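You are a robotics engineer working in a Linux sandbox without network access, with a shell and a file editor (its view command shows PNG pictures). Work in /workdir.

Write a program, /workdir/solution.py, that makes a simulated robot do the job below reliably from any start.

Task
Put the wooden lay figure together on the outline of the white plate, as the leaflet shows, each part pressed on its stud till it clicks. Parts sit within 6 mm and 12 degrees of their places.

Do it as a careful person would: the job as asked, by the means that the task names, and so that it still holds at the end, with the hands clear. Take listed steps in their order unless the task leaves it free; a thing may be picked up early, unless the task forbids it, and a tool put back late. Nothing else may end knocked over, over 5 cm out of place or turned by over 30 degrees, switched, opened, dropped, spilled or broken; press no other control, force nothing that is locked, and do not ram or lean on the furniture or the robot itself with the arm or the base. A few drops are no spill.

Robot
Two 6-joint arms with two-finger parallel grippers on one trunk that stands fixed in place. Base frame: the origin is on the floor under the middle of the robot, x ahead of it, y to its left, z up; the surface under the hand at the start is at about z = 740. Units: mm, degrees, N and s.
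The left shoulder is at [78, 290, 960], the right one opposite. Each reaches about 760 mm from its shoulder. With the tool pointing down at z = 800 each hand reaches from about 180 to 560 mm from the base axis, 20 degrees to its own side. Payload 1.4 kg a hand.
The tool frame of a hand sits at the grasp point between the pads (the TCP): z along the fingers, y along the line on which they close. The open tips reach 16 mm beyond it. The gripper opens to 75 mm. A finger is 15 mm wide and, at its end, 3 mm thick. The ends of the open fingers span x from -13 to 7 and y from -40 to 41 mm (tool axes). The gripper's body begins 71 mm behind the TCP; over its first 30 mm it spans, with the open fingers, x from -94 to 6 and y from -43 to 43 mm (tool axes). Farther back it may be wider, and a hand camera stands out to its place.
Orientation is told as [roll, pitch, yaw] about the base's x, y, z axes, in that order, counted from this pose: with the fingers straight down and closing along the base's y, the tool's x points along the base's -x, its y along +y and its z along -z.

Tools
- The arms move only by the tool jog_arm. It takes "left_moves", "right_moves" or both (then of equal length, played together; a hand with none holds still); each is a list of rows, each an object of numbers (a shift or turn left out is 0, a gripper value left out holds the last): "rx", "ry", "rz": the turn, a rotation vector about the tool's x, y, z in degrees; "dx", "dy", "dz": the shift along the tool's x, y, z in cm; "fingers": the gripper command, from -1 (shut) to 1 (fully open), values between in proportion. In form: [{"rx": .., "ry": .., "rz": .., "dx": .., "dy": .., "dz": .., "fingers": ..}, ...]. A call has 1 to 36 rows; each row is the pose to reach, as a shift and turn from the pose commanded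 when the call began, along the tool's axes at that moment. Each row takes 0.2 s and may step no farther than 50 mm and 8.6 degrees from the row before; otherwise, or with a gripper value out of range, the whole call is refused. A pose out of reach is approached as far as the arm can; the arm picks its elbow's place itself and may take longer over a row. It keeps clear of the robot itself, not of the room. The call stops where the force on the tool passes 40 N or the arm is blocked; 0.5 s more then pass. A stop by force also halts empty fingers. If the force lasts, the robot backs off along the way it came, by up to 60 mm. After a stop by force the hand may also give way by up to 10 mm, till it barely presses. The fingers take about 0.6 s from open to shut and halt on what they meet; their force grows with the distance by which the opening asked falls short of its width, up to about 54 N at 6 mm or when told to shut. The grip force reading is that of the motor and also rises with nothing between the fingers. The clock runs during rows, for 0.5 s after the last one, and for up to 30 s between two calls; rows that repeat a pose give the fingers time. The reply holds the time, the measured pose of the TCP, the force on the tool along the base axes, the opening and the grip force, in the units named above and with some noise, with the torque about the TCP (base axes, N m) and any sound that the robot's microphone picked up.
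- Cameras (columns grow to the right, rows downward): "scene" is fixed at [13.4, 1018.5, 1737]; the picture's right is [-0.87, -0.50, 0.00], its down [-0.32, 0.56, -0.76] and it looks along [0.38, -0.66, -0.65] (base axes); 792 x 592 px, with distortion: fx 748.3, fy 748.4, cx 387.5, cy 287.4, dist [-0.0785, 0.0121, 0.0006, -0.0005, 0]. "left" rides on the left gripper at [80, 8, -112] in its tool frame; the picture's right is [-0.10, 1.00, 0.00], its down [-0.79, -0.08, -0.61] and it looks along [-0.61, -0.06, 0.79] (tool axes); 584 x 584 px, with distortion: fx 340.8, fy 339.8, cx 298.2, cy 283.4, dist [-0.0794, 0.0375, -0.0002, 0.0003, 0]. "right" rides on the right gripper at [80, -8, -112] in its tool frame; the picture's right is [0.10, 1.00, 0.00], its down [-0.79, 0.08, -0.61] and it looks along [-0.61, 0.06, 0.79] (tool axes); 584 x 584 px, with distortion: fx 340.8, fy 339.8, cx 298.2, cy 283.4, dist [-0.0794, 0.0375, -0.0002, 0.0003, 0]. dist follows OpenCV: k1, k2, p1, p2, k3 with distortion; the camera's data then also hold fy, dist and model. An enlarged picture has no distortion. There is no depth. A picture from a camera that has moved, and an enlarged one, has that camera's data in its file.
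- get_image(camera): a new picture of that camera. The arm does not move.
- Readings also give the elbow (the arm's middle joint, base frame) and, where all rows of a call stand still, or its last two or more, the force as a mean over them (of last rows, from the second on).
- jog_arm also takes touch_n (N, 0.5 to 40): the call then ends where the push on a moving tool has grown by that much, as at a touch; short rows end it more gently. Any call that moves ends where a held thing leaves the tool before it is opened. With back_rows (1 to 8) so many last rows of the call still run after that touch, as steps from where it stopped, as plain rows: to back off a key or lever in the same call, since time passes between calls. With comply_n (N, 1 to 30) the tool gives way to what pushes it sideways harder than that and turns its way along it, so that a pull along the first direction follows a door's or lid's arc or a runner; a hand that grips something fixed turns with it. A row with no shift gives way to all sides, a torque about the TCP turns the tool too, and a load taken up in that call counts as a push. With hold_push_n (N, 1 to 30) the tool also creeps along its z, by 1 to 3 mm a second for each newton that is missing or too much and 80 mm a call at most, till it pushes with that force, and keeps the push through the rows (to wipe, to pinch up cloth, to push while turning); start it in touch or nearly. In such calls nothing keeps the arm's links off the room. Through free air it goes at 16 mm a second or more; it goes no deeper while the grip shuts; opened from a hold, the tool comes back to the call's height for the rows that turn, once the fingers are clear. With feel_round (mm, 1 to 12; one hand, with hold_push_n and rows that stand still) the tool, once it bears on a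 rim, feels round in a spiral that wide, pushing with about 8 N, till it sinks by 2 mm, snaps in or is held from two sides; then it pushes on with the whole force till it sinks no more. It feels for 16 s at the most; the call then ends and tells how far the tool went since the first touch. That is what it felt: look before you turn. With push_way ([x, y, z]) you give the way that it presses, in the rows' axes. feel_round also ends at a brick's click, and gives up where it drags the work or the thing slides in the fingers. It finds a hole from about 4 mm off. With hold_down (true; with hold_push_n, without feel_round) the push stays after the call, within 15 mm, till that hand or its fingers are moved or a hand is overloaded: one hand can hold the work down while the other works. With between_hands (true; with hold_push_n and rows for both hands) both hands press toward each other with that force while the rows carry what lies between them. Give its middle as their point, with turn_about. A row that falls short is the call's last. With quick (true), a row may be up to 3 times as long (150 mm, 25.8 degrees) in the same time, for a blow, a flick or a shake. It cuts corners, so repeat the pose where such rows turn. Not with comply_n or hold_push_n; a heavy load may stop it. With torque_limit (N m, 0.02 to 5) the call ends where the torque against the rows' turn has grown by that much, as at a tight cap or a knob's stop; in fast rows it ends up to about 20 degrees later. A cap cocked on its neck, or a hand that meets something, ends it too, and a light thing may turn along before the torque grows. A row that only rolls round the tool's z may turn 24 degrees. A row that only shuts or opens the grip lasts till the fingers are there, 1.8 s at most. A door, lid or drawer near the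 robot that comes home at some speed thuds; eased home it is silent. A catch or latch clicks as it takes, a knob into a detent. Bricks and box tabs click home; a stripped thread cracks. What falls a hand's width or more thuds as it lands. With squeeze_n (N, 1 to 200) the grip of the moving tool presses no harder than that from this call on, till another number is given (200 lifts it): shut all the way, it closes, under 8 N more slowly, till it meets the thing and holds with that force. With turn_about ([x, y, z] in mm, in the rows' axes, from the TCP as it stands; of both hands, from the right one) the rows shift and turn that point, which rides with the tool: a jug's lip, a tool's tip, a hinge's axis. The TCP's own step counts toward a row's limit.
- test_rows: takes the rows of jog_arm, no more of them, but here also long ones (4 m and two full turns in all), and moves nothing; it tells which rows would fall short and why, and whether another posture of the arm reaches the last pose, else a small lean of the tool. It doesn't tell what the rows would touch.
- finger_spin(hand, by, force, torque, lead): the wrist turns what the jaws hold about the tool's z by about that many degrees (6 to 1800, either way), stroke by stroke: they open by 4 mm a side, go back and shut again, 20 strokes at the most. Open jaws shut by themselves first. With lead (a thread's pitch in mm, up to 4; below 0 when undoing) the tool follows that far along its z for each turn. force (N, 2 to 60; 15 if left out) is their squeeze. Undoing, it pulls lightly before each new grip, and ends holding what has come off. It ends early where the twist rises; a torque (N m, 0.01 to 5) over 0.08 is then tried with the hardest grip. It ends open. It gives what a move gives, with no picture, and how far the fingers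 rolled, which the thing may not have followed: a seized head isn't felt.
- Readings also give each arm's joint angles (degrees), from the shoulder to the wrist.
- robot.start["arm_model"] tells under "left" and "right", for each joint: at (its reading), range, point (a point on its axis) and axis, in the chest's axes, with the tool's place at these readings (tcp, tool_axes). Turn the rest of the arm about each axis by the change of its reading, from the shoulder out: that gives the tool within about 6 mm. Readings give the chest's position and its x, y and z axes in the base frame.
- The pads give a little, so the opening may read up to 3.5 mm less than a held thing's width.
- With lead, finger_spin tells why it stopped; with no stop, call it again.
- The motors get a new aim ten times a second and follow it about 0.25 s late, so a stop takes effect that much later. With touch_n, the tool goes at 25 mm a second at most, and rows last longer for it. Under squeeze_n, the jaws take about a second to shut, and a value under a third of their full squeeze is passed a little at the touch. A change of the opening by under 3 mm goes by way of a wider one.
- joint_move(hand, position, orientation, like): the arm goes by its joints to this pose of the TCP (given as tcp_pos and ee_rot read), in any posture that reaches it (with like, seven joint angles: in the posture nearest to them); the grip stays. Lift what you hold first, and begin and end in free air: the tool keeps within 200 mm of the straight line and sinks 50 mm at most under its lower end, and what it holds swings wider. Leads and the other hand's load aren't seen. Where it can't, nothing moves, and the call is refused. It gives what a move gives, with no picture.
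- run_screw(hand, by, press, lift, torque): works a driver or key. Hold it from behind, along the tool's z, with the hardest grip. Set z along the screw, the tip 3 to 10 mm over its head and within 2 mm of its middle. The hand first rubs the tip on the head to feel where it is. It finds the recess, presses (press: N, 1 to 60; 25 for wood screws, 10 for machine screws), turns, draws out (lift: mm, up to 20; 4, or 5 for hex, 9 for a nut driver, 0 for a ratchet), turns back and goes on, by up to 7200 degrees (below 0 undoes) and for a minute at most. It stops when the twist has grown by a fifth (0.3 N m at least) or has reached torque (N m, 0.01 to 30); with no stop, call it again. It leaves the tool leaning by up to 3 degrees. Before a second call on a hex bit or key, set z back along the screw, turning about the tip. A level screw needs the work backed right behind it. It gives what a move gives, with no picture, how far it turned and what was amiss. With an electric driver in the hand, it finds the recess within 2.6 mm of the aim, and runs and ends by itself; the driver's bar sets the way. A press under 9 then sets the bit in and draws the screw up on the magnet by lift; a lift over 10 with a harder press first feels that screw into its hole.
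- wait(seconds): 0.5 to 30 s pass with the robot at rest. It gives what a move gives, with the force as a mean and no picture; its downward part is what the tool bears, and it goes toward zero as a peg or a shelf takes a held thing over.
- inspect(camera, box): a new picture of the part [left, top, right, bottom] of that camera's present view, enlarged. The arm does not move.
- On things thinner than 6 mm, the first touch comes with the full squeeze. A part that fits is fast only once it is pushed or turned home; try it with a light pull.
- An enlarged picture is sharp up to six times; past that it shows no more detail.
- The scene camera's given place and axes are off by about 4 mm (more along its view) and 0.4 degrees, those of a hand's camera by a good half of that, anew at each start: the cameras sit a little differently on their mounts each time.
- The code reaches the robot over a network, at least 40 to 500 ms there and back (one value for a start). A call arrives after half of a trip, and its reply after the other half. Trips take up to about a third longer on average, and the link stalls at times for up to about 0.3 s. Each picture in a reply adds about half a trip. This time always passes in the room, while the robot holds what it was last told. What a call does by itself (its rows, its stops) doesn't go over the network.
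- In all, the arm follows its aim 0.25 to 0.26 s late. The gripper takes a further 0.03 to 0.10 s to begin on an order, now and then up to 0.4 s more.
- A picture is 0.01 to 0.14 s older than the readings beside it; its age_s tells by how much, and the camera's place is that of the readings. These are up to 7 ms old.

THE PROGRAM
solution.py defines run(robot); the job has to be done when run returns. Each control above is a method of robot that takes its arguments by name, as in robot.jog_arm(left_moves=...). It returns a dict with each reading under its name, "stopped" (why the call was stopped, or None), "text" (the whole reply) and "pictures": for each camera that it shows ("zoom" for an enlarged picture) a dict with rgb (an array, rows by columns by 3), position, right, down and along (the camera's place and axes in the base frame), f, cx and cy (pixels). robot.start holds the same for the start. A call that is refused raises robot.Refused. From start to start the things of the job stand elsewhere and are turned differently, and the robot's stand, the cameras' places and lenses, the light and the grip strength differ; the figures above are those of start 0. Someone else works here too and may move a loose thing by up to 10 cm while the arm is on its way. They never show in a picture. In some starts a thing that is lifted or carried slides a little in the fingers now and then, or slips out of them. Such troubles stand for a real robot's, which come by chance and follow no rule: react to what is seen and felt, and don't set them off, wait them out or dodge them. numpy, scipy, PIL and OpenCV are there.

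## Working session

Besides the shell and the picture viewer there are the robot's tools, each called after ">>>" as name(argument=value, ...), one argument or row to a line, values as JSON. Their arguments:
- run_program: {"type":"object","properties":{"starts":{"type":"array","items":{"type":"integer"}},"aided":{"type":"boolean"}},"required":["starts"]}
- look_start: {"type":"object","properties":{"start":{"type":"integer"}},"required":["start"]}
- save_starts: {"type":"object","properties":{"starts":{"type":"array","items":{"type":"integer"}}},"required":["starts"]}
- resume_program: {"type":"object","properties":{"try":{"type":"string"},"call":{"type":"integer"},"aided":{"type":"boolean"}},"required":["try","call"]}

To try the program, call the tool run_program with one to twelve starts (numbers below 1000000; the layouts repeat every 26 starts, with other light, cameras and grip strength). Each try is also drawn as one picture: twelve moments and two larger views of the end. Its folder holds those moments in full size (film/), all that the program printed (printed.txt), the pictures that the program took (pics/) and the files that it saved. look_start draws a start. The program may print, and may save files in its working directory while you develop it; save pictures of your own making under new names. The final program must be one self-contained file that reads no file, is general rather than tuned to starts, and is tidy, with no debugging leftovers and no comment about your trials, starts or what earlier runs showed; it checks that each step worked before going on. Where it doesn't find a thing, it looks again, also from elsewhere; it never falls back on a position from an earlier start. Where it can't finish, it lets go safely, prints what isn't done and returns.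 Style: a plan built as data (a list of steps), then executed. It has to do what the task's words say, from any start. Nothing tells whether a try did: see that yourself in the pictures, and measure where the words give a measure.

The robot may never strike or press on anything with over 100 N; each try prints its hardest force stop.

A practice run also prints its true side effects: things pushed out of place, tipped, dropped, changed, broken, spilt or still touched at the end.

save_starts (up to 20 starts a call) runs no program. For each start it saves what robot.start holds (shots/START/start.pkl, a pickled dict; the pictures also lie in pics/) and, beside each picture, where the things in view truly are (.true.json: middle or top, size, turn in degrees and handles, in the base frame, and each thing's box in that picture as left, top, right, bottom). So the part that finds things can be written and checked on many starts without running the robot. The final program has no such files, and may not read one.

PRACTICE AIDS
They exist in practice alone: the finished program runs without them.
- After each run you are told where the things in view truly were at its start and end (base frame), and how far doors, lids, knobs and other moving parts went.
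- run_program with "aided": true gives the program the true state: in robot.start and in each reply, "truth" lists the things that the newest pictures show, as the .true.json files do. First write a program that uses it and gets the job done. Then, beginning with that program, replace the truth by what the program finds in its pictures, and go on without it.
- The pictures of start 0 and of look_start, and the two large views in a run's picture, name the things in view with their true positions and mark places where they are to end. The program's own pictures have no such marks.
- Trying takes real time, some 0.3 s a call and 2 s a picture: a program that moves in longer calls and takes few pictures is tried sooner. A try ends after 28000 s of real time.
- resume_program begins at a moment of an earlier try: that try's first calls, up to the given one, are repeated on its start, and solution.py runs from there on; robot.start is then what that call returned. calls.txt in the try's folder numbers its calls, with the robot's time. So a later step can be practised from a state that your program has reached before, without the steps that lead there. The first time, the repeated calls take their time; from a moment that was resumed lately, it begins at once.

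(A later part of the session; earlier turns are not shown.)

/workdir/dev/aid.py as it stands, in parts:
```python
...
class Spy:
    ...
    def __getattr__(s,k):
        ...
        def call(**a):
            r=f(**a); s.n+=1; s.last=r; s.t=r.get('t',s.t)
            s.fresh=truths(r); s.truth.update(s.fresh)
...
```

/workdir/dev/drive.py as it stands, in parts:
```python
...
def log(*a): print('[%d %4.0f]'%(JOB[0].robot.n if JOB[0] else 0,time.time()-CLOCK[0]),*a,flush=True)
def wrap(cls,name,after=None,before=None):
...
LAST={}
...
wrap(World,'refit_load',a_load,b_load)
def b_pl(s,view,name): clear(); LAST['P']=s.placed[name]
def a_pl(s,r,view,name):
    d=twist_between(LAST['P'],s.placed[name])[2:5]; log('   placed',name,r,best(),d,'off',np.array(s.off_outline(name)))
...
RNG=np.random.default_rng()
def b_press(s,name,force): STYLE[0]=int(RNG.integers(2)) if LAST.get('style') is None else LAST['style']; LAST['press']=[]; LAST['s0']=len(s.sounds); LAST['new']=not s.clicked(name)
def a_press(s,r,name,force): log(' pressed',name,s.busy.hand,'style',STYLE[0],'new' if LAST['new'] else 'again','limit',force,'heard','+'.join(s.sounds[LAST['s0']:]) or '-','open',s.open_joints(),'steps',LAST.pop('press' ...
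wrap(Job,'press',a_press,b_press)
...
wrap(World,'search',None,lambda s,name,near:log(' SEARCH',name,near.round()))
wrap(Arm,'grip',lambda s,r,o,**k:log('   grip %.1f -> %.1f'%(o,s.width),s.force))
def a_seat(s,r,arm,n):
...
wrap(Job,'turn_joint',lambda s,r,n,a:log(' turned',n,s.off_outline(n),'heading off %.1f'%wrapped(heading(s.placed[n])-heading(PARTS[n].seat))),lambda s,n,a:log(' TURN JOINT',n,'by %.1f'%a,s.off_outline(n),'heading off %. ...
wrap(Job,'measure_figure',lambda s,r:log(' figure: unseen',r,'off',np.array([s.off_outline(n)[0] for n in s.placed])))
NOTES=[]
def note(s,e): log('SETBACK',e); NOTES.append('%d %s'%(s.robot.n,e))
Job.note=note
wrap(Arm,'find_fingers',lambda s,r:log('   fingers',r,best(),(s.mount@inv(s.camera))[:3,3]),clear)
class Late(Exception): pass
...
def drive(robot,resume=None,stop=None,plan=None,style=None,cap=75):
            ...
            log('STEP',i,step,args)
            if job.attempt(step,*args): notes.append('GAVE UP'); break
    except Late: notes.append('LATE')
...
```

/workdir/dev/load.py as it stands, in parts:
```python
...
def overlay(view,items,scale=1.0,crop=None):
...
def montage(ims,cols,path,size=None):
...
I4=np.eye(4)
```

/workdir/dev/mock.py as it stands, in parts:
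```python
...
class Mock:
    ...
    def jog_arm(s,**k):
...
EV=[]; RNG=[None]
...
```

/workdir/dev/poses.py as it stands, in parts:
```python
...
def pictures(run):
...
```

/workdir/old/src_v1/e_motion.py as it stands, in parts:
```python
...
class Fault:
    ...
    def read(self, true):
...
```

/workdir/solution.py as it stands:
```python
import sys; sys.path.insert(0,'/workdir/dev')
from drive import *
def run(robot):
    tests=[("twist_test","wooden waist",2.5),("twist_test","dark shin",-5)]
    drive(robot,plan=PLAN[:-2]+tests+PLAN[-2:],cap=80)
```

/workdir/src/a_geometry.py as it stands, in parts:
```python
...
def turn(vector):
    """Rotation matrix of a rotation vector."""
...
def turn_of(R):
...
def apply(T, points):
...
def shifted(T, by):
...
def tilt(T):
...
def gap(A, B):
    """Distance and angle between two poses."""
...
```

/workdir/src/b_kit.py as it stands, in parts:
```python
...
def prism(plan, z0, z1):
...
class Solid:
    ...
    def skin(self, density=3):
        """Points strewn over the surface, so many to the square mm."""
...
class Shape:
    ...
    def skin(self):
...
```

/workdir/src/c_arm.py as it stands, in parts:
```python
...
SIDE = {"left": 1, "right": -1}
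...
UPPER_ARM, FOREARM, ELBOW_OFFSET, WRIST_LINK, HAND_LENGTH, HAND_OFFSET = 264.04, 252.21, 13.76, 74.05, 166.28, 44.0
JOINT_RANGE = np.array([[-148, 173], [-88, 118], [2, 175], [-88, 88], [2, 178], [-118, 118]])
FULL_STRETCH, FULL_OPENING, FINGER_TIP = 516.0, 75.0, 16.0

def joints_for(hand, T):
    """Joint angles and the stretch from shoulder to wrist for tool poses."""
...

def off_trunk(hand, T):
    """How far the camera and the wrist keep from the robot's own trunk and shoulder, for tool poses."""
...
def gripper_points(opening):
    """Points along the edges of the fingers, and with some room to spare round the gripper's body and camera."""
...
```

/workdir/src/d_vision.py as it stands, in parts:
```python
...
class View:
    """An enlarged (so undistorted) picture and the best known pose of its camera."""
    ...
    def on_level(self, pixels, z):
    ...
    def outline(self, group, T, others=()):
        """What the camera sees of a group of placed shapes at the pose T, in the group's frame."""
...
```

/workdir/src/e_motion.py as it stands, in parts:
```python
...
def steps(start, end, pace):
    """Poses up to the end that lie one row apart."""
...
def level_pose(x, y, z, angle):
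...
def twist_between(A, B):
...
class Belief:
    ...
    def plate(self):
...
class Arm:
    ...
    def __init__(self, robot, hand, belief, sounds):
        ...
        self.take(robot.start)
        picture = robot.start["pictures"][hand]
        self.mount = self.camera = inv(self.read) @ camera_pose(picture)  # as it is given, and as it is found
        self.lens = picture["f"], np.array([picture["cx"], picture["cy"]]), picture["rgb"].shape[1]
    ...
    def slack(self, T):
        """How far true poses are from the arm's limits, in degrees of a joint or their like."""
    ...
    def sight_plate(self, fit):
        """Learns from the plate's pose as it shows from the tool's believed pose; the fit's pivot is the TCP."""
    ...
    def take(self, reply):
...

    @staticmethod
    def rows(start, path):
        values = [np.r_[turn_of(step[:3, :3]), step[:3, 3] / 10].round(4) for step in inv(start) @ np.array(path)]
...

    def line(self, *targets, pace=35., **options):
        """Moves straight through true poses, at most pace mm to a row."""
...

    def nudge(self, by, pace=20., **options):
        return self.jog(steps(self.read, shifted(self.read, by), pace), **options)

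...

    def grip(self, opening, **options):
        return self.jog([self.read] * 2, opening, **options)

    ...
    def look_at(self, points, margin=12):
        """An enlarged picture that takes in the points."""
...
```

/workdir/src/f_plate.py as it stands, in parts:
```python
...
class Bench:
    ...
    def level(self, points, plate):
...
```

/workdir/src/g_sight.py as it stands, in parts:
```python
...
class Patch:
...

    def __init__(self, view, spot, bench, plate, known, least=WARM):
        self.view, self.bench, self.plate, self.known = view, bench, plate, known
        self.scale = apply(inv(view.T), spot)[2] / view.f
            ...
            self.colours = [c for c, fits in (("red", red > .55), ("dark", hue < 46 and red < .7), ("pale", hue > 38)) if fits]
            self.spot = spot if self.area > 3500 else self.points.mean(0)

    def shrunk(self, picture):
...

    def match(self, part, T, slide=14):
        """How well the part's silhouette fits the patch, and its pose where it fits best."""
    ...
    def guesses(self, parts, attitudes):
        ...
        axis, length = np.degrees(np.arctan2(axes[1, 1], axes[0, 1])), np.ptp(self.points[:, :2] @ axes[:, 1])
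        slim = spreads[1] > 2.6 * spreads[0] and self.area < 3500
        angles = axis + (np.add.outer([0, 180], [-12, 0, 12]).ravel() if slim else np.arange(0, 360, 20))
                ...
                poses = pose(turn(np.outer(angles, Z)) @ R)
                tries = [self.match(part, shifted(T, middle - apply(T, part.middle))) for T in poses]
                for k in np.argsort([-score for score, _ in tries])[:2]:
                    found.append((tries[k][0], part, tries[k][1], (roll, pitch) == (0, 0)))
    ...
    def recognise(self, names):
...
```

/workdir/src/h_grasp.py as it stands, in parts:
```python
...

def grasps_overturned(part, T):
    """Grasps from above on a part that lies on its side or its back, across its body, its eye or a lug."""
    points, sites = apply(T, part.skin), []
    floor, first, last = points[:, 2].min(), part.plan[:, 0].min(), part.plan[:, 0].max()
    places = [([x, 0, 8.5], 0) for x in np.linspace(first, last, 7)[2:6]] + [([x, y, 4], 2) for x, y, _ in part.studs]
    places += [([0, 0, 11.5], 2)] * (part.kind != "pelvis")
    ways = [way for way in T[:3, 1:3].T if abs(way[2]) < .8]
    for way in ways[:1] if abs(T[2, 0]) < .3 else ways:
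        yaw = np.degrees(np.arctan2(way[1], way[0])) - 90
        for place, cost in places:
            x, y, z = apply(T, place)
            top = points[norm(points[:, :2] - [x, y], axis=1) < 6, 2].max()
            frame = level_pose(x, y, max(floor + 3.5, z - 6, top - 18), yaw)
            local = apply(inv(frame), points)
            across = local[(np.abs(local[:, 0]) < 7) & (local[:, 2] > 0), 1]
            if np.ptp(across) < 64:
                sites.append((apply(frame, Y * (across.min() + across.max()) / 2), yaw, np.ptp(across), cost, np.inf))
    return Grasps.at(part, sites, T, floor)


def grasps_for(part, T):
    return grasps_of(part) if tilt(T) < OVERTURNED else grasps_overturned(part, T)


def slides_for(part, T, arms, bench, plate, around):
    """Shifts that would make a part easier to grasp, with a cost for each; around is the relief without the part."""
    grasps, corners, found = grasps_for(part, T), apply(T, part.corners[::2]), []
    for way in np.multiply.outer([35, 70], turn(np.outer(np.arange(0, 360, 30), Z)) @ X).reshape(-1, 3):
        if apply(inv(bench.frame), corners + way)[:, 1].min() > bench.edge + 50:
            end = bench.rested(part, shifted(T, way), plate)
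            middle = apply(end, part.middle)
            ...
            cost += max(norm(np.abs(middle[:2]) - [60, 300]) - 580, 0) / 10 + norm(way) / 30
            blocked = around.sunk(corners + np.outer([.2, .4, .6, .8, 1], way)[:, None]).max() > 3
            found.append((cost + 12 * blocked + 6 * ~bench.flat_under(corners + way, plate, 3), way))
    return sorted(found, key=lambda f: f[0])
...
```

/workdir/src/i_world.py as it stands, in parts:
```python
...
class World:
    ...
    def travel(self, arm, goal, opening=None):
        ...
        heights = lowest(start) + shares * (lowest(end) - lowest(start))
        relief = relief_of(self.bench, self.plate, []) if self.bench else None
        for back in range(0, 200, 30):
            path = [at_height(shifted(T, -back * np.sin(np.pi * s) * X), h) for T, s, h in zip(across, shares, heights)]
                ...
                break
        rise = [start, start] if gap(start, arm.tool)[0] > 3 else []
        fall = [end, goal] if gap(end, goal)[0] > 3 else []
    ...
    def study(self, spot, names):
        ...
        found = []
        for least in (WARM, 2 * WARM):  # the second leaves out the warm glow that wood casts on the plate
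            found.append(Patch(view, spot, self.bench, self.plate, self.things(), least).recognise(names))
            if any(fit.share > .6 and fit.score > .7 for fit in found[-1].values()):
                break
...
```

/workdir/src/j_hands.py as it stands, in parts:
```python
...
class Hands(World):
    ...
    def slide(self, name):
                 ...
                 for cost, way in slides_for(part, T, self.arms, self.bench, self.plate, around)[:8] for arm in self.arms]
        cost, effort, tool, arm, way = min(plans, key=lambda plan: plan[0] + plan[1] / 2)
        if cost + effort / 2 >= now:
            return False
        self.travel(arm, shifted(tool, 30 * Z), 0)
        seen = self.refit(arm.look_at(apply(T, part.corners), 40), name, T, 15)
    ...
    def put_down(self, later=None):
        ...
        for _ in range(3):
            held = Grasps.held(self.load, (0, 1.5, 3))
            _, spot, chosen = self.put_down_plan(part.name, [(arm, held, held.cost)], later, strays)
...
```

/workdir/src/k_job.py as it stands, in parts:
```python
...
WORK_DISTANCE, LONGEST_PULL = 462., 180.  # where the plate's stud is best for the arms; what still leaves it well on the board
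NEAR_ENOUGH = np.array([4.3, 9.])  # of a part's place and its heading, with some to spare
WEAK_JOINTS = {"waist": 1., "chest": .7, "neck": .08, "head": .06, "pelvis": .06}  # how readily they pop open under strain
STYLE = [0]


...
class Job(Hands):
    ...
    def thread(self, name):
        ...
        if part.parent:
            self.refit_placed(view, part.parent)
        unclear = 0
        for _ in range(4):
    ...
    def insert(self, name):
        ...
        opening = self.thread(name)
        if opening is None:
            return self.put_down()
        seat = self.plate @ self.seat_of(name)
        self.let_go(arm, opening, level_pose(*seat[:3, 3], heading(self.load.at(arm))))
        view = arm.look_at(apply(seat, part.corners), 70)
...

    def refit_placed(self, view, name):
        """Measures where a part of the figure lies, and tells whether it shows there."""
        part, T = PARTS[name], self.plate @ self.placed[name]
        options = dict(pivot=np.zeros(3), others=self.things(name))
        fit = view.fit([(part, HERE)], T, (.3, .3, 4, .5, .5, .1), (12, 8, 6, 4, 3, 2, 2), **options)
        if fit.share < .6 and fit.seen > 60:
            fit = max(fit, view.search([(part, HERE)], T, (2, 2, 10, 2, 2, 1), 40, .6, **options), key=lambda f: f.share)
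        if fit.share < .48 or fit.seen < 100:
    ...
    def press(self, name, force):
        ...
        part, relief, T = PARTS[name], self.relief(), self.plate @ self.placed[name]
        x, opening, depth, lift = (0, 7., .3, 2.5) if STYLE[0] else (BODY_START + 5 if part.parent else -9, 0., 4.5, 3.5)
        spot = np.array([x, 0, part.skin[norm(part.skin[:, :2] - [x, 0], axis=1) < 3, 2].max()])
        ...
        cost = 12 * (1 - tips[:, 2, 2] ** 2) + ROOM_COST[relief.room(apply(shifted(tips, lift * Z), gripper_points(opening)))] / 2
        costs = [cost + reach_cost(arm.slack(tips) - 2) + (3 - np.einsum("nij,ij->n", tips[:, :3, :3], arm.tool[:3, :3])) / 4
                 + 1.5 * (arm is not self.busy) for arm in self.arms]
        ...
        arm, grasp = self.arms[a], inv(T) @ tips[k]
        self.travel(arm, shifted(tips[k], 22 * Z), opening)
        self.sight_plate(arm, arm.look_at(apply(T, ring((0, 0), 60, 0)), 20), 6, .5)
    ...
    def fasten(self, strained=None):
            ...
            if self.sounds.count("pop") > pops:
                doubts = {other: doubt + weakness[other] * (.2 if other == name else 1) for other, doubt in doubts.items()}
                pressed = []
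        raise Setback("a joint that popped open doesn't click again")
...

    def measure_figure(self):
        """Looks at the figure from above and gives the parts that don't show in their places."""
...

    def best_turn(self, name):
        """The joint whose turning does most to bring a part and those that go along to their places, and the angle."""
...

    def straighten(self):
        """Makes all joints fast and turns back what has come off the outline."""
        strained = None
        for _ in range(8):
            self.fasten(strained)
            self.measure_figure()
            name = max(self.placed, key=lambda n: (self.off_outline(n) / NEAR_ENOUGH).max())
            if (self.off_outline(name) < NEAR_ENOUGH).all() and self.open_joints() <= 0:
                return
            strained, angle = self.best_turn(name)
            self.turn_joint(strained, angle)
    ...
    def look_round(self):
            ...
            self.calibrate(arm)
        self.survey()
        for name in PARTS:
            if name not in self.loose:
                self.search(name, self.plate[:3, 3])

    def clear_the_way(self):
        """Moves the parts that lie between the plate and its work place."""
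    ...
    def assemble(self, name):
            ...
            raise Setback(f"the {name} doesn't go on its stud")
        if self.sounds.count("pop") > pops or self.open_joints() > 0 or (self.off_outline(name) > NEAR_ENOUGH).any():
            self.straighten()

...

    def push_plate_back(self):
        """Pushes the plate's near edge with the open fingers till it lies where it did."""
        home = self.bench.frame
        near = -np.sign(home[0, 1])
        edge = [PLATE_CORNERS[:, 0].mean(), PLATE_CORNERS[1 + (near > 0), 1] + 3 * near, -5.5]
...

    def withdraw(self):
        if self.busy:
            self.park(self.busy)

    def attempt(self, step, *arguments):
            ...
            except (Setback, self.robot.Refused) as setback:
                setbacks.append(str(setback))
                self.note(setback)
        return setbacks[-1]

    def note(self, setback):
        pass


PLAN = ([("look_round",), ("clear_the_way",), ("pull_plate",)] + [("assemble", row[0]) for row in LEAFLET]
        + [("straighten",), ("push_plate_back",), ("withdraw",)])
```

```bash
cd /workdir; kill $(pgrep -f mon.txt) 2>/dev/null; rm -rf tmp/src_027; cp -r src tmp/src_027; python - <<'E'
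import re
def sub(path,old,new,count=1):
    s=open(path).read(); assert s.count(old)>=1,(path,old[:60]); assert count!=1 or s.count(old)==1,(path,old[:60],s.count(old)); open(path,'w').write(s.replace(old,new))
c='src/c_arm.py'
sub(c,"JOINT_RANGE = np.array([[-148, 173], [-88, 118], [2, 175], [-88, 88], [2, 178], [-118, 118]])\nFULL_STRETCH, FULL_OPENING, FINGER_TIP = 516.0, 75.0, 16.0",
"JOINT_RANGE = np.array([[-148, 68], [-88, 118], [2, 175], [-88, 88], [2, 178], [-118, 118]])  # the first ends at the trunk\nFULL_STRETCH = 512.5  # from shoulder to wrist, with the elbow still safely bent\nFULL_OPENING, FINGER_TIP = 75.0, 16.0")
sub(c,'''def off_trunk(hand, T):''','''def drawn_in(hand, T):
    """Tool poses, moved towards the shoulder where they would overstretch the arm."""
    q, stretch = joints_for(hand, T)
    return shifted(T, -(stretch - FULL_STRETCH).clip(0)[:, None] * (turn(np.outer(-SIDE[hand] * q[:, 0], Z)) @ X))


def off_trunk(hand, T):''')
e='src/e_motion.py'
sub(e,'''        picture = robot.start["pictures"][hand]
''','''        self.aim = self.read  # the pose last commanded, which the arm trails
        picture = robot.start["pictures"][hand]
''')
s=open(e).read(); a=s.index("    @staticmethod\n    def rows("); b=s.index("    def line(")
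s=s[:a]+'''    def command(self, aims, fingers=()):
        """One call of jog_arm through commanded poses; fingers holds an opening or None for each."""
        rows = [dict(zip(("rx", "ry", "rz", "dx", "dy", "dz"), np.r_[turn_of(step[:3, :3]), step[:3, 3] / 10].round(4).tolist()))
                for step in inv(self.aim) @ np.array(aims)]
        for row, opening in zip(rows, fingers):
            if opening is not None:
                row["fingers"] = float(np.clip(opening / FULL_OPENING * 2 - 1, -1, 1))
        reply = self.take(self.robot.jog_arm(**{self.hand + "_moves": rows}))
        self.aim = self.read if reply["stopped"] else aims[-1]
        return reply

    def jog(self, path, opening=None, after=0):
        """Runs through read poses that lie one row apart, the fingers moving after so many; tells whether it came through.

        Where the arm falls short, its command is taken back to where it has got to.
        """
        if gap(self.aim, self.read)[0] > 40:
            self.aim = self.read
        aims = self.aim @ inv(self.read) @ np.array(path)
        if joints_for(self.hand, self.aim)[1] < FULL_STRETCH + 2:
            aims = drawn_in(self.hand, aims)
        fingers = [None] * after + [opening] * len(path)
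        for first in range(0, len(path), 36):
            reply, last = self.command(aims[first:first + 36], fingers[first:]), path[first:first + 36][-1]
            if reply["stopped"]:
                return False
            if "out of reach" in reply["text"] and (gap(last, self.read)[0] > 12 or gap(last, self.read)[1] > 6):
                self.command(self.aim @ inv(last) @ np.array(steps(last, self.read, 40)[:36]))
                return False
        return True

'''+s[b:]
open(e,'w').write(s)
sub(e,"    def grip(self, opening, **options):\n        return self.jog([self.read] * 2, opening, **options)","    def grip(self, opening):\n        return self.jog([self.read] * 2, opening)")
sub(e,"    def nudge(self, by, pace=20., **options):\n        return self.jog(steps(self.read, shifted(self.read, by), pace), **options)","    def nudge(self, by, pace=20.):\n        return self.jog(steps(self.read, shifted(self.read, by), pace))")
E
grep -n "options" src/e_motion.py; grep -n "touch_n\|squeeze\|hold_push" src/*.py; cat dev/mock.py
```

```text
178:    def line(self, *targets, pace=35., **options):
183:        return self.jog(path[1:], **options)
import sys,json,io,contextlib; sys.path.insert(0,'/workdir/dev')
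from aid import *
import traceback
ST=pickle.load(open('/workdir/runs/025_start8/ck/01_0064.pkl','rb'))[0]
START=pickle.load(open('/workdir/shots/8/start.pkl','rb'))
class Mock:
    class Refused(Exception): pass
    def __init__(s): s.start=START; s.T={h:read_tool(START,h) for h in SIDE}; s.w={h:75. for h in SIDE}; s.n=0; s.say=''; s.job=None; s.hits=[]; s.expect=0
    def jog_arm(s,**k):
        s.n+=1
        for h in SIDE:
            rows=k.get(h+'_moves')
            if not rows: continue
            assert 1<=len(rows)<=36
            T0=last=s.T[h]; arm=s.job.arms[h=='right']
            for r in rows:
                T=T0@pose(turn([r['rx'],r['ry'],r['rz']]),np.array([r['dx'],r['dy'],r['dz']])*10); d,a=gap(last,T); last=T
                if d>50 or a>8.6: raise s.Refused('row too long %.0f %.0f'%(d,a))
                if 'fingers' in r: s.w[h]=max((r['fingers']+1)*37.5,s.expect)
                if arm.slack(T)<-2: s.hits.append((s.n,'limit',h,round(float(arm.slack(T))),CTX()))
            s.T[h]=T
        r=dict(stopped=None,text='heard: '+s.say); s.say=''
        for h in SIDE: r|={h+'_tcp_pos':s.T[h][:3,3],h+'_ee_rot':Rotation.from_matrix(s.T[h][:3,:3]@DOWN).as_euler('xyz',True),h+'_width':s.w[h],h+'_wrist_force':[0,0,0]}
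        return r
def CTX(): return '/'.join(f.name for f in traceback.extract_stack() if f.filename.endswith(('job.py','hands.py','world.py')))[-50:]
class V:
    def search(s,g,T,*a,**k): return Fit(T,.9,100,0)
def look(s,box=None): s.robot.n+=1; return V()
Arm.look=look
World.sight_plate=lambda *a,**k:True
World.refit=lambda s,v,n,T,r:T
World.refit_load=lambda *a:True
World.spots_in=lambda *a:[]
Job.refit_placed=lambda *a:True
def search(s,n,near):
    T=s.loose[n]; EV.append('search %s %s>%s'%(n,apply(T,PARTS[n].middle)[:2].round(),near[:2].round())); T=shifted(T,near-apply(T,PARTS[n].middle)); s.loose[n]=s.bench.rested(PARTS[n],T,s.plate)
World.search=search
EV=[]; RNG=[None]
def wrap(cls,name,before):
    f=getattr(cls,name)
    def g(s,*a,**k): before(s,*a,**k); return f(s,*a,**k)
    setattr(cls,name,g)
def b_grip(s,o,**k): s.robot.expect=sys._getframe(2).f_locals['grasp'].width-2 if o==0 else 0
wrap(Arm,'grip',b_grip)
def b_press(s,n,f):
    s.robot.expect=0
    if not s.clicked(n) or n in s.popped:
        s.popped.discard(n); s.sounds.append('snap')
        if PARTS[n].kind in('chest','upper arm','waist') and 'wooden chest' in s.placed and RNG[0].random()<.3:
            o=[k for k in('wooden waist','wooden chest') if k!=n and k not in s.popped][:1]; s.popped|=set(o); s.sounds+=['pop']*len(o)
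wrap(Job,'press',b_press)
def b_turn(s,j,a):
    EV.append('turn %s %.1f'%(j,a))
    if j not in s.popped and s.clicked(j): s.popped.add(j); s.sounds.append('pop')
wrap(Job,'turn_joint',b_turn)
wrap(Job,'hand_over',lambda s,g:EV.append('handover '+s.load.part.name))
wrap(Job,'unload',lambda s:EV.append('unload'))
wrap(Job,'put_down',lambda s,*a:EV.append('down'))
Job.note=lambda s,e:EV.append('SETBACK %s'%e)
def layout(start,rng,shuffle):
    th={}
    for f in glob.glob('/workdir/shots/%d/pics/*.true.json'%start): th|=truths({'truth':json.load(open(f))['things']})
    P=pickle.load(open('/workdir/tmp/plates.pkl','rb'))[start]; plate=level_pose(*P[:2,3],PLATE_TOP,-90+rng.normal(0,.3))
    b=Bench.__new__(Bench); vars(b).update(ST['bench']); b.frame=plate
    for n in PARTS:
        if n not in th: th[n]=dict(name=n,centre=[*apply(plate,[rng.uniform(-430,450),rng.uniform(-290,-130),0])[:2],758],tilt=0,yaw=rng.uniform(0,360))
    slots=np.array([th[n]['centre'][:2] for n in PARTS if n in th])
    loose={}; names=[n for n in PARTS if n in th]; order=rng.permutation(len(names)) if shuffle else range(len(names))
    for n,k in sorted(zip(names,order),key=lambda x:-PARTS[x[0]].radius):
        p=PARTS[n]
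        for i in range(200):
            roll=rng.choice([90,-90,180,150]) if p.radius<55 and p.kind not in('chest','pelvis') and rng.random()<(.04 if shuffle else 0) or not shuffle and th[n]['tilt']>45 else 0
            R=turn(Z*(rng.uniform(0,360) if shuffle else heading(truth_pose(th[n])[1])))@turn(roll*X); T=pose(R,np.r_[slots[k]+rng.normal(0,i/3,2),760]-R@p.middle); T=b.rested(p,T,plate); c=apply(T,p.corners[::4])
            if c[:,0].min()>225 and b.outside(c,plate)[1].min()>3 and all(norm(c[:,None,:2]-apply(U,PARTS[m].corners[::4])[:,:2],axis=2).min()>12 for m,U in loose.items()): break
        loose[n]=T
    return plate,b,loose
def one(start,seed):
    rng=RNG[0]=np.random.default_rng(seed*100+start); EV.clear(); robot=Mock(); job=robot.job=Job(robot); job.belief.state[:]=0; job.popped=set(); t0=time.process_time()
    plate,job.bench,job.loose=layout(start,rng,seed>0); job.belief.place_plate(plate)
    if len(job.loose)<18: return print(start,'only',len(job.loose))
    for a in job.arms: job.park(a)
    for step,*args in PLAN[1:]:
        STYLE[0]=int(rng.integers(2))
        if step=='straighten':
            j=rng.choice(list(PARTS)); job.move_limb(j,job.placed[j]@pose(turn(Z*min(14,np.degrees(7/max(PARTS[j].middle[0],20) if 'wooden' not in j else .04)))))
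        try: r=job.attempt(step,*args)
        except Exception: r=traceback.format_exc()[-700:]
        if r: EV.append('GAVE UP %s %s %s'%(step,args,r)); break
    print(start,seed,'calls',robot.n,'cpu %.0f'%(time.process_time()-t0),'mem',__import__('resource').getrusage(0).ru_maxrss//1024,'downs',EV.count('down'),[e for e in EV if e!='down'],sorted(robot.hits,key=lambda h:h[3])[:3],flush=True)
if __name__=='__main__':
    for a in sys.argv[1:]: one(*map(int,a.split(':')))
```

```bash
cd /workdir; cat > dev/ed.py <<'E'
def sub(path,old,new,count=1):
    path='/workdir/src/'+path if '/' not in path else path
    s=open(path).read(); assert s.count(old)>=1,(path,old[:70]); assert count!=1 or s.count(old)==1,(path,old[:70],s.count(old)); open(path,'w').write(s.replace(old,new))
def between(path,a,b,new):
    path='/workdir/src/'+path if '/' not in path else path
    s=open(path).read(); assert s.count(a)==1,(path,a,s.count(a)); i=s.index(a); j=s.index(b,i+1) if b else len(s); open(path,'w').write(s[:i]+new+s[j:])
E
python - <<'E'
import sys; sys.path.insert(0,'dev')
from ed import *
sub('e_motion.py','''        if gap(self.aim, self.read)[0] > 40:
            self.aim = self.read
        aims = self.aim @ inv(self.read) @ np.array(path)
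        if joints_for(self.hand, self.aim)[1] < FULL_STRETCH + 2:
            aims = drawn_in(self.hand, aims)
        fingers = [None] * after + [opening] * len(path)
''','''        aims = drawn_in(self.hand, self.aim @ inv(self.read) @ np.array(path))
        fingers = [None] * after + [opening] * len(path)
''')
# travel
between('i_world.py','''        relief = relief_of(self.bench, self.plate, []) if self.bench else None
''','''        rise = [start''','''        relief, routes = relief_of(self.bench, self.plate, []) if self.bench else None, []
        for back in range(0, 200, 30):  # bowed towards the robot as far as it takes to pass the leaflet
            path = np.array([at_height(shifted(T, -back * np.sin(np.pi * s) * X), h) for T, s, h in zip(across, shares, heights)])
            near = relief.room(apply(path[:-1], points)) < len(ROOMS) - 1 if relief else False
            routes.append((np.sum(near + 2 * (arm.slack(path[:-1]) < -2)), back, path))
            if not np.any(near):
                break
        path = min(routes)[2]
''')
# overturned grasps
between('h_grasp.py','def grasps_overturned','def grasps_for','''def grasps_overturned(part, T):
    """Grasps from above on a part that lies on its side or its back: across its body, its eye or a lug, or lengthwise."""
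    points, sites = apply(T, part.skin), []
    floor, first, last = points[:, 2].min(), part.plan[:, 0].min(), part.plan[:, 0].max()
    body = [[x, 0, 8.5] for x in np.linspace(first, last, 7)[2:6]]
    ends = [[x, y, 4] for x, y, _ in part.studs] + [[0, 0, 11.5]] * (part.kind != "pelvis")
    ways, tries = [way for way in T[:3, 1:3].T if abs(way[2]) < .8], []  # tries: the closing line, the place, its skew and a cost
    for way in ways[:1] if abs(T[2, 0]) < .3 else ways:
        tries += [(way, place, 0, 0) for place in body] + [(way, place, 0, 2) for place in ends]
        tries += [(way, body[1], skew, 6) for skew in (-22, 22)]
    if abs(T[2, 0]) < .3 and len(part.studs) < 2:
        tries += [(T[:3, 0], [part.middle[0], 0, z], skew, 3 + abs(skew) / 4) for z in ([7.6] if part.studs else [9, 12])
                  for skew in (-12, 0, 12)]
    for way, place, skew, cost in tries:
        x, y, z = apply(T, place)
        yaw, top = np.degrees(np.arctan2(way[1], way[0])) - 90, points[norm(points[:, :2] - [x, y], axis=1) < 6, 2].max()
        frame = level_pose(x, y, max(floor + 3.5, z - 6, top - 18), yaw)
        local = apply(inv(frame), points)
        across = local[(np.abs(local[:, 0]) < 7) & (local[:, 2] > 0), 1]
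        if np.ptp(across) < 64:
            sites.append((apply(frame, Y * (across.min() + across.max()) / 2), yaw + skew, np.ptp(across), cost, np.inf))
    return Grasps.at(part, sites, T, floor)


''')
sub('h_grasp.py','''np.multiply.outer([35, 70], turn''','''np.multiply.outer([20, 35, 70], turn''')
sub('h_grasp.py','''        if apply(inv(bench.frame), corners + way)[:, 1].min() > bench.edge + 50:
''','''        on_way = corners + np.outer([.2, .4, .6, .8, 1], way)[:, None]
        if apply(inv(bench.frame), corners + way)[:, 1].min() > bench.edge + 50 and (bench.level(on_way, plate) - on_way[..., 2]).max() < 5:
''')
sub('h_grasp.py','''            blocked = around.sunk(corners + np.outer([.2, .4, .6, .8, 1], way)[:, None]).max() > 3
''','''            blocked = around.sunk(on_way).max() > 5
''')
sub('j_hands.py','''        cost, effort, tool, arm, way = min(plans, key=lambda plan: plan[0] + plan[1] / 2)
        if cost + effort / 2 >= now:
            return False
''','''        plans = [plan for plan in plans if plan[0] + plan[1] / 2 < now]
        if not plans:
            return False
        *_, tool, arm, way = min(plans, key=lambda plan: plan[0] + plan[1] / 2)
''')
sub('j_hands.py','Grasps.held(self.load, (0, 1.5, 3))','Grasps.held(self.load, (0, 1.5, 3, 5, 7))')
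# job
k='k_job.py'
sub(k,'STYLE = [0]\n','')
sub(k,'''            self.refit_placed(view, part.parent)
''','''            self.refit_placed(view, part.parent, .04)
''')
sub(k,'''    def refit_placed(self, view, name):
        """Measures where a part of the figure lies, and tells whether it shows there."""''','''    def refit_placed(self, view, name, play=.5):
        """Measures where a part of the figure lies, its eye having that much play, and tells whether it shows there."""''')
sub(k,'(.3, .3, 4, .5, .5, .1), (12','(.3, .3, 4, play, play, .1), (12')
sub(k,'(2, 2, 10, 2, 2, 1), 40','(2, 2, 10, 4 * play, 4 * play, 1), 40')
sub(k,'''        if opening is None:
            return self.put_down()
''','''        if opening is None:
            self.put_down()
            return self.measure_figure(lineage(part.parent)[:1])
''')
between(k,'''        x, opening, depth, lift = (0, 7.''','''        costs = [cost + reach_cost(arm.slack(tips) - 2)''','''        top = part.skin[norm(part.skin[:, :2], axis=1) < 3, 2].max()
        tips = np.array([T @ pinch(top * Z, yaw, lean, .3) for yaw in range(0, 360, 15) for lean in LEANS])
        cost = 12 * (1 - tips[:, 2, 2] ** 2) + ROOM_COST[relief.room(apply(shifted(tips, 2.5 * Z), gripper_points(PRESS_OPENING)))] / 2
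''')
sub(k,'self.travel(arm, shifted(tips[k], 22 * Z), opening)','self.travel(arm, shifted(tips[k], 22 * Z), PRESS_OPENING)')
sub(k,'''"pelvis": .06}  # how readily they pop open under strain
''','''"pelvis": .06}  # how readily they pop open under strain
PRESS_OPENING = 7.  # the fingertips then stand on an eye, to both sides of its hole
''')
sub(k,'''                doubts = {other: doubt + weakness[other] * (.2 if other == name else 1) for other, doubt in doubts.items()}
''','''                doubts = {other: doubt + weakness[other] * (.2 if other == name else 1) + .5 * (other == PARTS[name].parent)
                          for other, doubt in doubts.items()}
''')
between(k,'    def measure_figure','    def best_turn','''    def measure_figure(self, names):
        """Looks at parts of the figure from above and gives those that don't show in their places."""
        unseen = list(names)
        for x in (20, -130, 150):
            below = [n for n in unseen if abs(apply(self.placed[n], PARTS[n].middle)[0] - x) < 85]
            if below:
                arm = self.view_from_above(apply(self.plate, x * X), 270, row=165)
                view = arm.look_at(apply(self.plate, prism([(x - 110, -105), (x + 110, 105), (x - 110, 105), (x + 110, -105)], 0, 0)), 0)
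                self.sight_plate(arm, view, 8, 1, bare_first=True)
                unseen = [n for n in unseen if not (n in below and self.refit_placed(view, n))]
        return unseen

''')
sub(k,'''    def straighten(self):
        """Makes all joints fast and turns back what has come off the outline."""
        strained = None
''','''    def straighten(self, strained=None):
        """Makes all joints fast, beginning with a strained one, and turns back what has come off the outline."""
''')
sub(k,'            self.measure_figure()\n','            self.measure_figure(self.placed)\n')
sub(k,'''NEAR_ENOUGH).any():
            self.straighten()''','''NEAR_ENOUGH).any():
            self.straighten(PARTS[name].parent)''')
sub(k,'np.array([4.3, 9.])','np.array([5., 10.])')
sub(k,'''        self.survey()
        for name in PARTS:
            if name not in self.loose:
                self.search(name, self.plate[:3, 3])
''','''        self.survey()
        for name in PARTS:
            if name not in self.loose:
                with suppress(Setback):  # it may come to light when other parts have been taken away
                    self.search(name, self.plate[:3, 3])
''')
sub('a_geometry.py','import re\n','import re\nfrom contextlib import suppress\n')
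E
sed -i 's/        STYLE\[0\]=int(rng.integers(2))//' dev/mock.py; python - <<'E'
import sys; sys.path.insert(0,'/workdir/dev')
from ed import *
d='/workdir/dev/drive.py'
sub(d,"STYLE[0]=int(RNG.integers(2)) if LAST.get('style') is None else LAST['style']; ","")
sub(d,"'style',STYLE[0],","'style',1,")
sub(d,"def b_pl(s,view,name):","def b_pl(s,view,name,*a):")
sub(d,"def a_pl(s,r,view,name):","def a_pl(s,r,view,name,*a):")
sub(d,"wrap(Job,'measure_figure',lambda s,r:","wrap(Job,'measure_figure',lambda s,r,n:")
sub(d,"log('   grip %.1f -> %.1f'%(o,s.width),s.force)","log('   grip %.1f -> %.1f'%(o,s.width),s.force,'aim',twist_between(s.read,s.aim))")
E
```

```text
(no output)
```

```bash
cd /workdir; python - <<'E'
import sys; sys.path.insert(0,'dev')
from ed import *
g='g_sight.py'
sub(g,'''    def __init__(self, view, spot, bench, plate, known, least=WARM):
''','''    def __init__(self, view, spot, bench, plate, known, least, crowded):
        """least: how warm a pixel of it is; crowded: whether other things may have merged with the part."""
''')
sub(g,'''            self.spot = spot if self.area > 3500 else self.points.mean(0)
''','''            self.crowded = crowded or self.area > 3500
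            self.spot = spot if self.crowded else self.points.mean(0)
''')
sub(g,"def match(self, part, T, slide=14):","def match(self, part, T, slide):")
sub(g,"spreads[0] and self.area < 3500","spreads[0] and not self.crowded")
sub(g,'''                tries = [self.match(part, shifted(T, middle - apply(T, part.middle))) for T in poses]
''','''                tries = [self.match(part, shifted(T, middle - apply(T, part.middle)), 34 if self.crowded else 14) for T in poses]
''')
sub('i_world.py','''        for least in (WARM, 2 * WARM):  # the second leaves out the warm glow that wood casts on the plate
            found.append(Patch(view, spot, self.bench, self.plate, self.things(), least).recognise(names))
''','''        for least, crowded in ((WARM, False), (2 * WARM, False), (WARM, True)):  # wood casts a faint warm glow on the plate
            found.append(Patch(view, spot, self.bench, self.plate, self.things(), least, crowded).recognise(names))
''')
E
cat > tmp/t9.py <<'E'
import sys; sys.path.insert(0,'dev')
from poses import *
ST=pickle.load(open('/workdir/runs/027_start7/ck/01_0065.pkl','rb'))[0]
P=pictures('027_start9'); plate=level_pose(577,44,758,-90); b=Bench.__new__(Bench); vars(b).update(ST['bench']); b.frame=plate
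ims=[]
for n in (65,95,109,76,116,190,180,171):
    v=View(picture(P[n])); spot=v.on_level(np.array([[292.,292]]),755)[0]
    for least,crowded in ((WARM,False),(2*WARM,False),(WARM,True)):
        t=time.time(); r=Patch(v,spot,b,plate,[],least,crowded).recognise(list(PARTS)); o=sorted(r,key=lambda k:-r[k].score)
        print(n,spot,least,crowded,'%.1fs'%(time.time()-t),[(k,round(float(r[k].share),2),round(float(r[k].score),2),int(tilt(r[k].T))) for k in o[:3]])
    ims.append(overlay(v,[([(PARTS[o[0]],I4)],r[o[0]].T)] if o else []))
montage(ims,4,'tmp/m.png',(400,400))
E
python tmp/t9.py
```

```text
65 [709.4 380.9 755. ] 0.13 False 0.9s [('pale thigh', 0.11, 0.35, 21), ('wooden chest', 0.15, 0.35, 25), ('wooden head', 0.2, 0.34, 34)]
65 [709.4 380.9 755. ] 0.26 False 0.9s [('pale hand', 0.2, 0.43, 35), ('wooden waist', 0.2, 0.41, 14), ('pale forearm', 0.17, 0.38, 26)]
65 [709.4 380.9 755. ] 0.13 True 1.8s [('pale foot', 0.87, 0.79, 91), ('wooden neck', 0.35, 0.51, 92), ('wooden waist', 0.27, 0.43, 1)]
95 [709.4 383.5 755. ] 0.13 False 0.9s [('wooden pelvis', 0.14, 0.35, 35), ('wooden chest', 0.13, 0.34, 25), ('pale thigh', 0.15, 0.28, 0)]
95 [709.4 383.5 755. ] 0.26 False 0.9s [('wooden waist', 0.2, 0.4, 15), ('pale hand', 0.19, 0.4, 33), ('pale forearm', 0.16, 0.37, 23)]
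95 [709.4 383.5 755. ] 0.13 True 1.8s [('pale foot', 0.86, 0.79, 90), ('wooden neck', 0.37, 0.51, 91), ('wooden waist', 0.26, 0.43, 1)]
109 [710.9 399.6 755. ] 0.13 False 0.9s [('wooden chest', 0.16, 0.36, 132), ('wooden pelvis', 0.15, 0.35, 15)]
109 [710.9 399.6 755. ] 0.26 False 0.9s [('pale thigh', 0.14, 0.37, 28), ('pale shin', 0.12, 0.37, 0), ('pale forearm', 0.17, 0.32, 0)]
109 [710.9 399.6 755. ] 0.13 True 1.9s [('pale foot', 0.87, 0.78, 90), ('wooden neck', 0.3, 0.46, 95), ('wooden waist', 0.28, 0.43, 0)]
76 [727.5 663.4 755. ] 0.13 False 2.0s [('pale thigh', 0.21, 0.31, 0), ('wooden chest', 0.12, 0.3, 89), ('wooden pelvis', 0.11, 0.24, 1)]
76 [727.5 663.4 755. ] 0.26 False 0.8s [('wooden neck', 0.14, 0.34, 92), ('pale hand', 0.11, 0.34, 103), ('pale foot', 0.19, 0.33, 0)]
76 [727.5 663.4 755. ] 0.13 True 2.0s [('pale thigh', 0.21, 0.31, 0), ('wooden chest', 0.12, 0.3, 89), ('wooden pelvis', 0.11, 0.24, 1)]
116 [713.5 508.6 755. ] 0.13 False 2.2s [('wooden chest', 0.16, 0.29, 131), ('wooden pelvis', 0.06, 0.18, 0)]
116 [713.5 508.6 755. ] 0.26 False 0.0s []
116 [713.5 508.6 755. ] 0.13 True 2.2s [('wooden chest', 0.16, 0.29, 131), ('wooden pelvis', 0.06, 0.18, 0)]
190 [732.2 664.2 755. ] 0.13 False 2.2s [('pale thigh', 0.18, 0.3, 0), ('wooden chest', 0.12, 0.3, 89), ('wooden pelvis', 0.09, 0.24, 1)]
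190 [732.2 664.2 755. ] 0.26 False 0.9s [('wooden neck', 0.17, 0.38, 0), ('pale hand', 0.14, 0.38, 105), ('pale foot', 0.14, 0.33, 0)]
190 [732.2 664.2 755. ] 0.13 True 2.1s [('pale thigh', 0.18, 0.3, 0), ('wooden chest', 0.12, 0.3, 89), ('wooden pelvis', 0.09, 0.24, 1)]
180 [781.4 139.7 755. ] 0.13 False 1.3s [('pale foot', 0.35, 0.49, 19), ('wooden neck', 0.31, 0.45, 20), ('pale hand', 0.29, 0.41, 16)]
180 [781.4 139.7 755. ] 0.26 False 0.0s []
180 [781.4 139.7 755. ] 0.13 True 1.0s [('pale foot', 0.35, 0.49, 19), ('wooden neck', 0.27, 0.43, 133), ('pale hand', 0.29, 0.41, 16)]
171 [ 813.5 -501.1  755. ] 0.13 False 2.2s [('wooden chest', 0.23, 0.36, 34), ('wooden pelvis', 0.14, 0.26, 0)]
171 [ 813.5 -501.1  755. ] 0.26 False 2.3s [('wooden chest', 0.24, 0.37, 36), ('wooden pelvis', 0.14, 0.27, 0)]
171 [ 813.5 -501.1  755. ] 0.13 True 2.2s [('wooden chest', 0.23, 0.36, 34), ('wooden pelvis', 0.14, 0.26, 0)]
```

View /workdir/tmp/m.png

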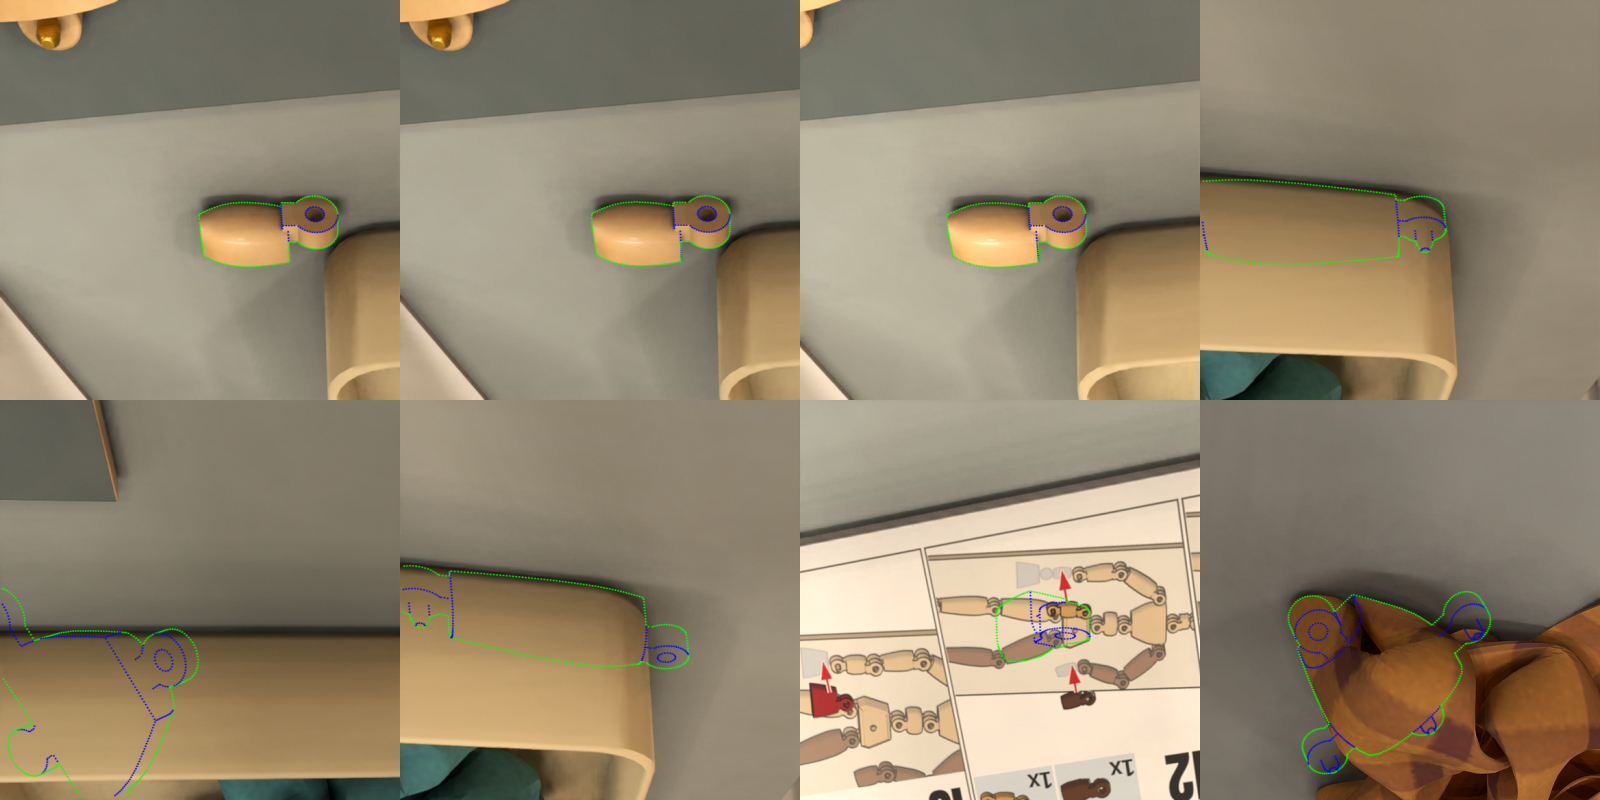

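```bash
cd /workdir; python - <<'E'
import sys; sys.path.insert(0,'dev')
from ed import *
k='k_job.py'
between(k,'''                setbacks.append(str(setback))
''',None,'''                setbacks.append(str(setback))
        return setbacks[-1]


# A step is a method of Job and its arguments.  The closing steps are taken even where the figure can't be finished.
BUILDING = [("look_round",), ("clear_the_way",), ("pull_plate",), *(("assemble", name) for name in PARTS), ("check_figure",)]
CLOSING = [("push_plate_back",), ("withdraw",)]


def run(robot):
    job = Job(robot)
    for k, step in enumerate(BUILDING):
        if trouble := job.attempt(*step):
            print(f"Not done, because {trouble}:", ", ".join(" ".join(left) for left in BUILDING[k:]))
            break
    for step in CLOSING:
        if trouble := job.attempt(*step):
            print(f"Not done, because {trouble}:", *step)
    print(f"{len(job.placed)} of {len(PARTS)} parts are on their studs; {max(job.open_joints(), 0)} of them didn't click.")
''')
sub(k,'''            self.measure_figure(self.placed)
''','''            unseen = self.measure_figure(self.placed)
''')
sub(k,'''and self.open_joints() <= 0:
                return
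            strained, angle''','''and self.open_joints() <= 0:
                return unseen
            strained, angle''')
sub(k,'''and turns back what has come off the outline."""''','''and turns back what has come off the outline.

        Gives the parts that don't show in their places.
        """''')
sub(k,'''    def push_plate_back(self):
        """Pushes the plate's near edge with the open fingers till it lies where it did."""
        home = self.bench.frame
''','''    def check_figure(self):
        if unseen := self.straighten():
            raise Setback(f"the {unseen[0]} doesn't show in its place")

    def push_plate_back(self):
        """Pushes the plate's near edge with the open fingers till it lies where it did."""
        home = self.bench.frame if self.bench else self.plate
''')
sub(k,'''    def withdraw(self):
        if self.busy:
''','''    def withdraw(self):
        """Takes the hands clear of the work."""
        if self.busy:
''')
d='/workdir/dev/drive.py'
between(d,"def note(s,e):","wrap(Arm,'find_fingers'","""def noted(e,*a): Exception.__init__(e,*a); log('SETBACK',e); NOTES.append('%d %s'%(JOB[0].robot.n,e))
Setback.__init__=noted; PLAN=BUILDING+CLOSING
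""")
sub(d,"""notes.append('GAVE UP'); break""","""notes.append('GAVE UP'); [job.attempt(*c) for c in CLOSING if (step,) not in CLOSING]; break""")
sub('/workdir/dev/aid.py',"""            r=f(**a); s.n+=1;""","""            try: r=f(**a)
            except s.Refused as e: print('   !! call',s.n,'REFUSED',e); raise
            s.n+=1;""")
m='/workdir/dev/mock.py'
sub(m,"Job.note=lambda s,e:EV.append('SETBACK %s'%e)","Setback.__init__=lambda e,*a:(Exception.__init__(e,*a),EV.append('SETBACK %s'%e))[0]; PLAN=BUILDING+CLOSING")
sub(m,"step=='straighten'","step=='check_figure'")
E
cat > dev/build.py <<'E'
import glob,sys
text=''.join(open(f).read() for f in sorted(glob.glob('/workdir/src/*.py')))
open(sys.argv[1] if len(sys.argv)>1 else '/workdir/solution.py','w').write(text)
compile(text,'solution','exec'); print(text.count('\n'),'lines, longest',max(map(len,text.splitlines())))
E
python dev/build.py tmp/built.py; python -m pyflakes tmp/built.py 2>&1 | head; (python dev/mock.py 9:0 2:0 10:0 1:0 3:1 5:2 > tmp/mock_a.txt 2>&1 &) ; python dev/mock.py 7:0 3:0 0:1 11:1 8:3 6:4 > tmp/mock_b.txt 2>&1; sleep 20; cat tmp/mock_?.txt | cut -c1-700
```

```text
2395 lines, longest 140
python3.13: No module named pyflakes
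9 0 calls 861 cpu 45 mem 234 downs 14 ['search pale foot [736. 400.]>[706. 382.]', 'handover pale foot', 'handover dark forearm', 'turn wooden chest -2.3'] []
2 0 calls 780 cpu 36 mem 238 downs 11 ['turn dark shin -9.8'] []
10 0 calls 873 cpu 35 mem 246 downs 10 ['turn pale forearm -14.0'] []
1 0 calls 754 cpu 31 mem 246 downs 7 ['handover pale shin', 'handover pale foot', 'turn dark shin -9.8'] []
3 1 calls 1095 cpu 95 mem 250 downs 45 ['handover dark forearm', 'search pale shin [766. 380.]>[705. 345.]', "SETBACK the dark forearm doesn't go on its stud", "SETBACK the dark forearm doesn't go on its stud", "SETBACK the dark forearm doesn't go on its stud", "SETBACK the dark forearm doesn't go on its stud", "GAVE UP assemble ['dark forearm'] the dark forearm doesn't go on its stud"] []
7 0 calls 714 cpu 30 mem 225 downs 6 ['turn wooden chest -2.3'] []
3 0 calls 798 cpu 33 mem 263 downs 12 ['turn dark hand -14.0'] []
0 1 calls 859 cpu 38 mem 263 downs 13 ['handover wooden neck', 'turn pale forearm -14.0'] []
11 1 calls 754 cpu 33 mem 263 downs 9 ['turn pale upper arm -13.0'] []
8 3 calls 831 cpu 44 mem 263 downs 11 ['turn pale thigh -9.8'] []
6 4 calls 873 cpu 45 mem 266 downs 14 ['handover dark shin', 'turn dark foot -14.0'] []
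```

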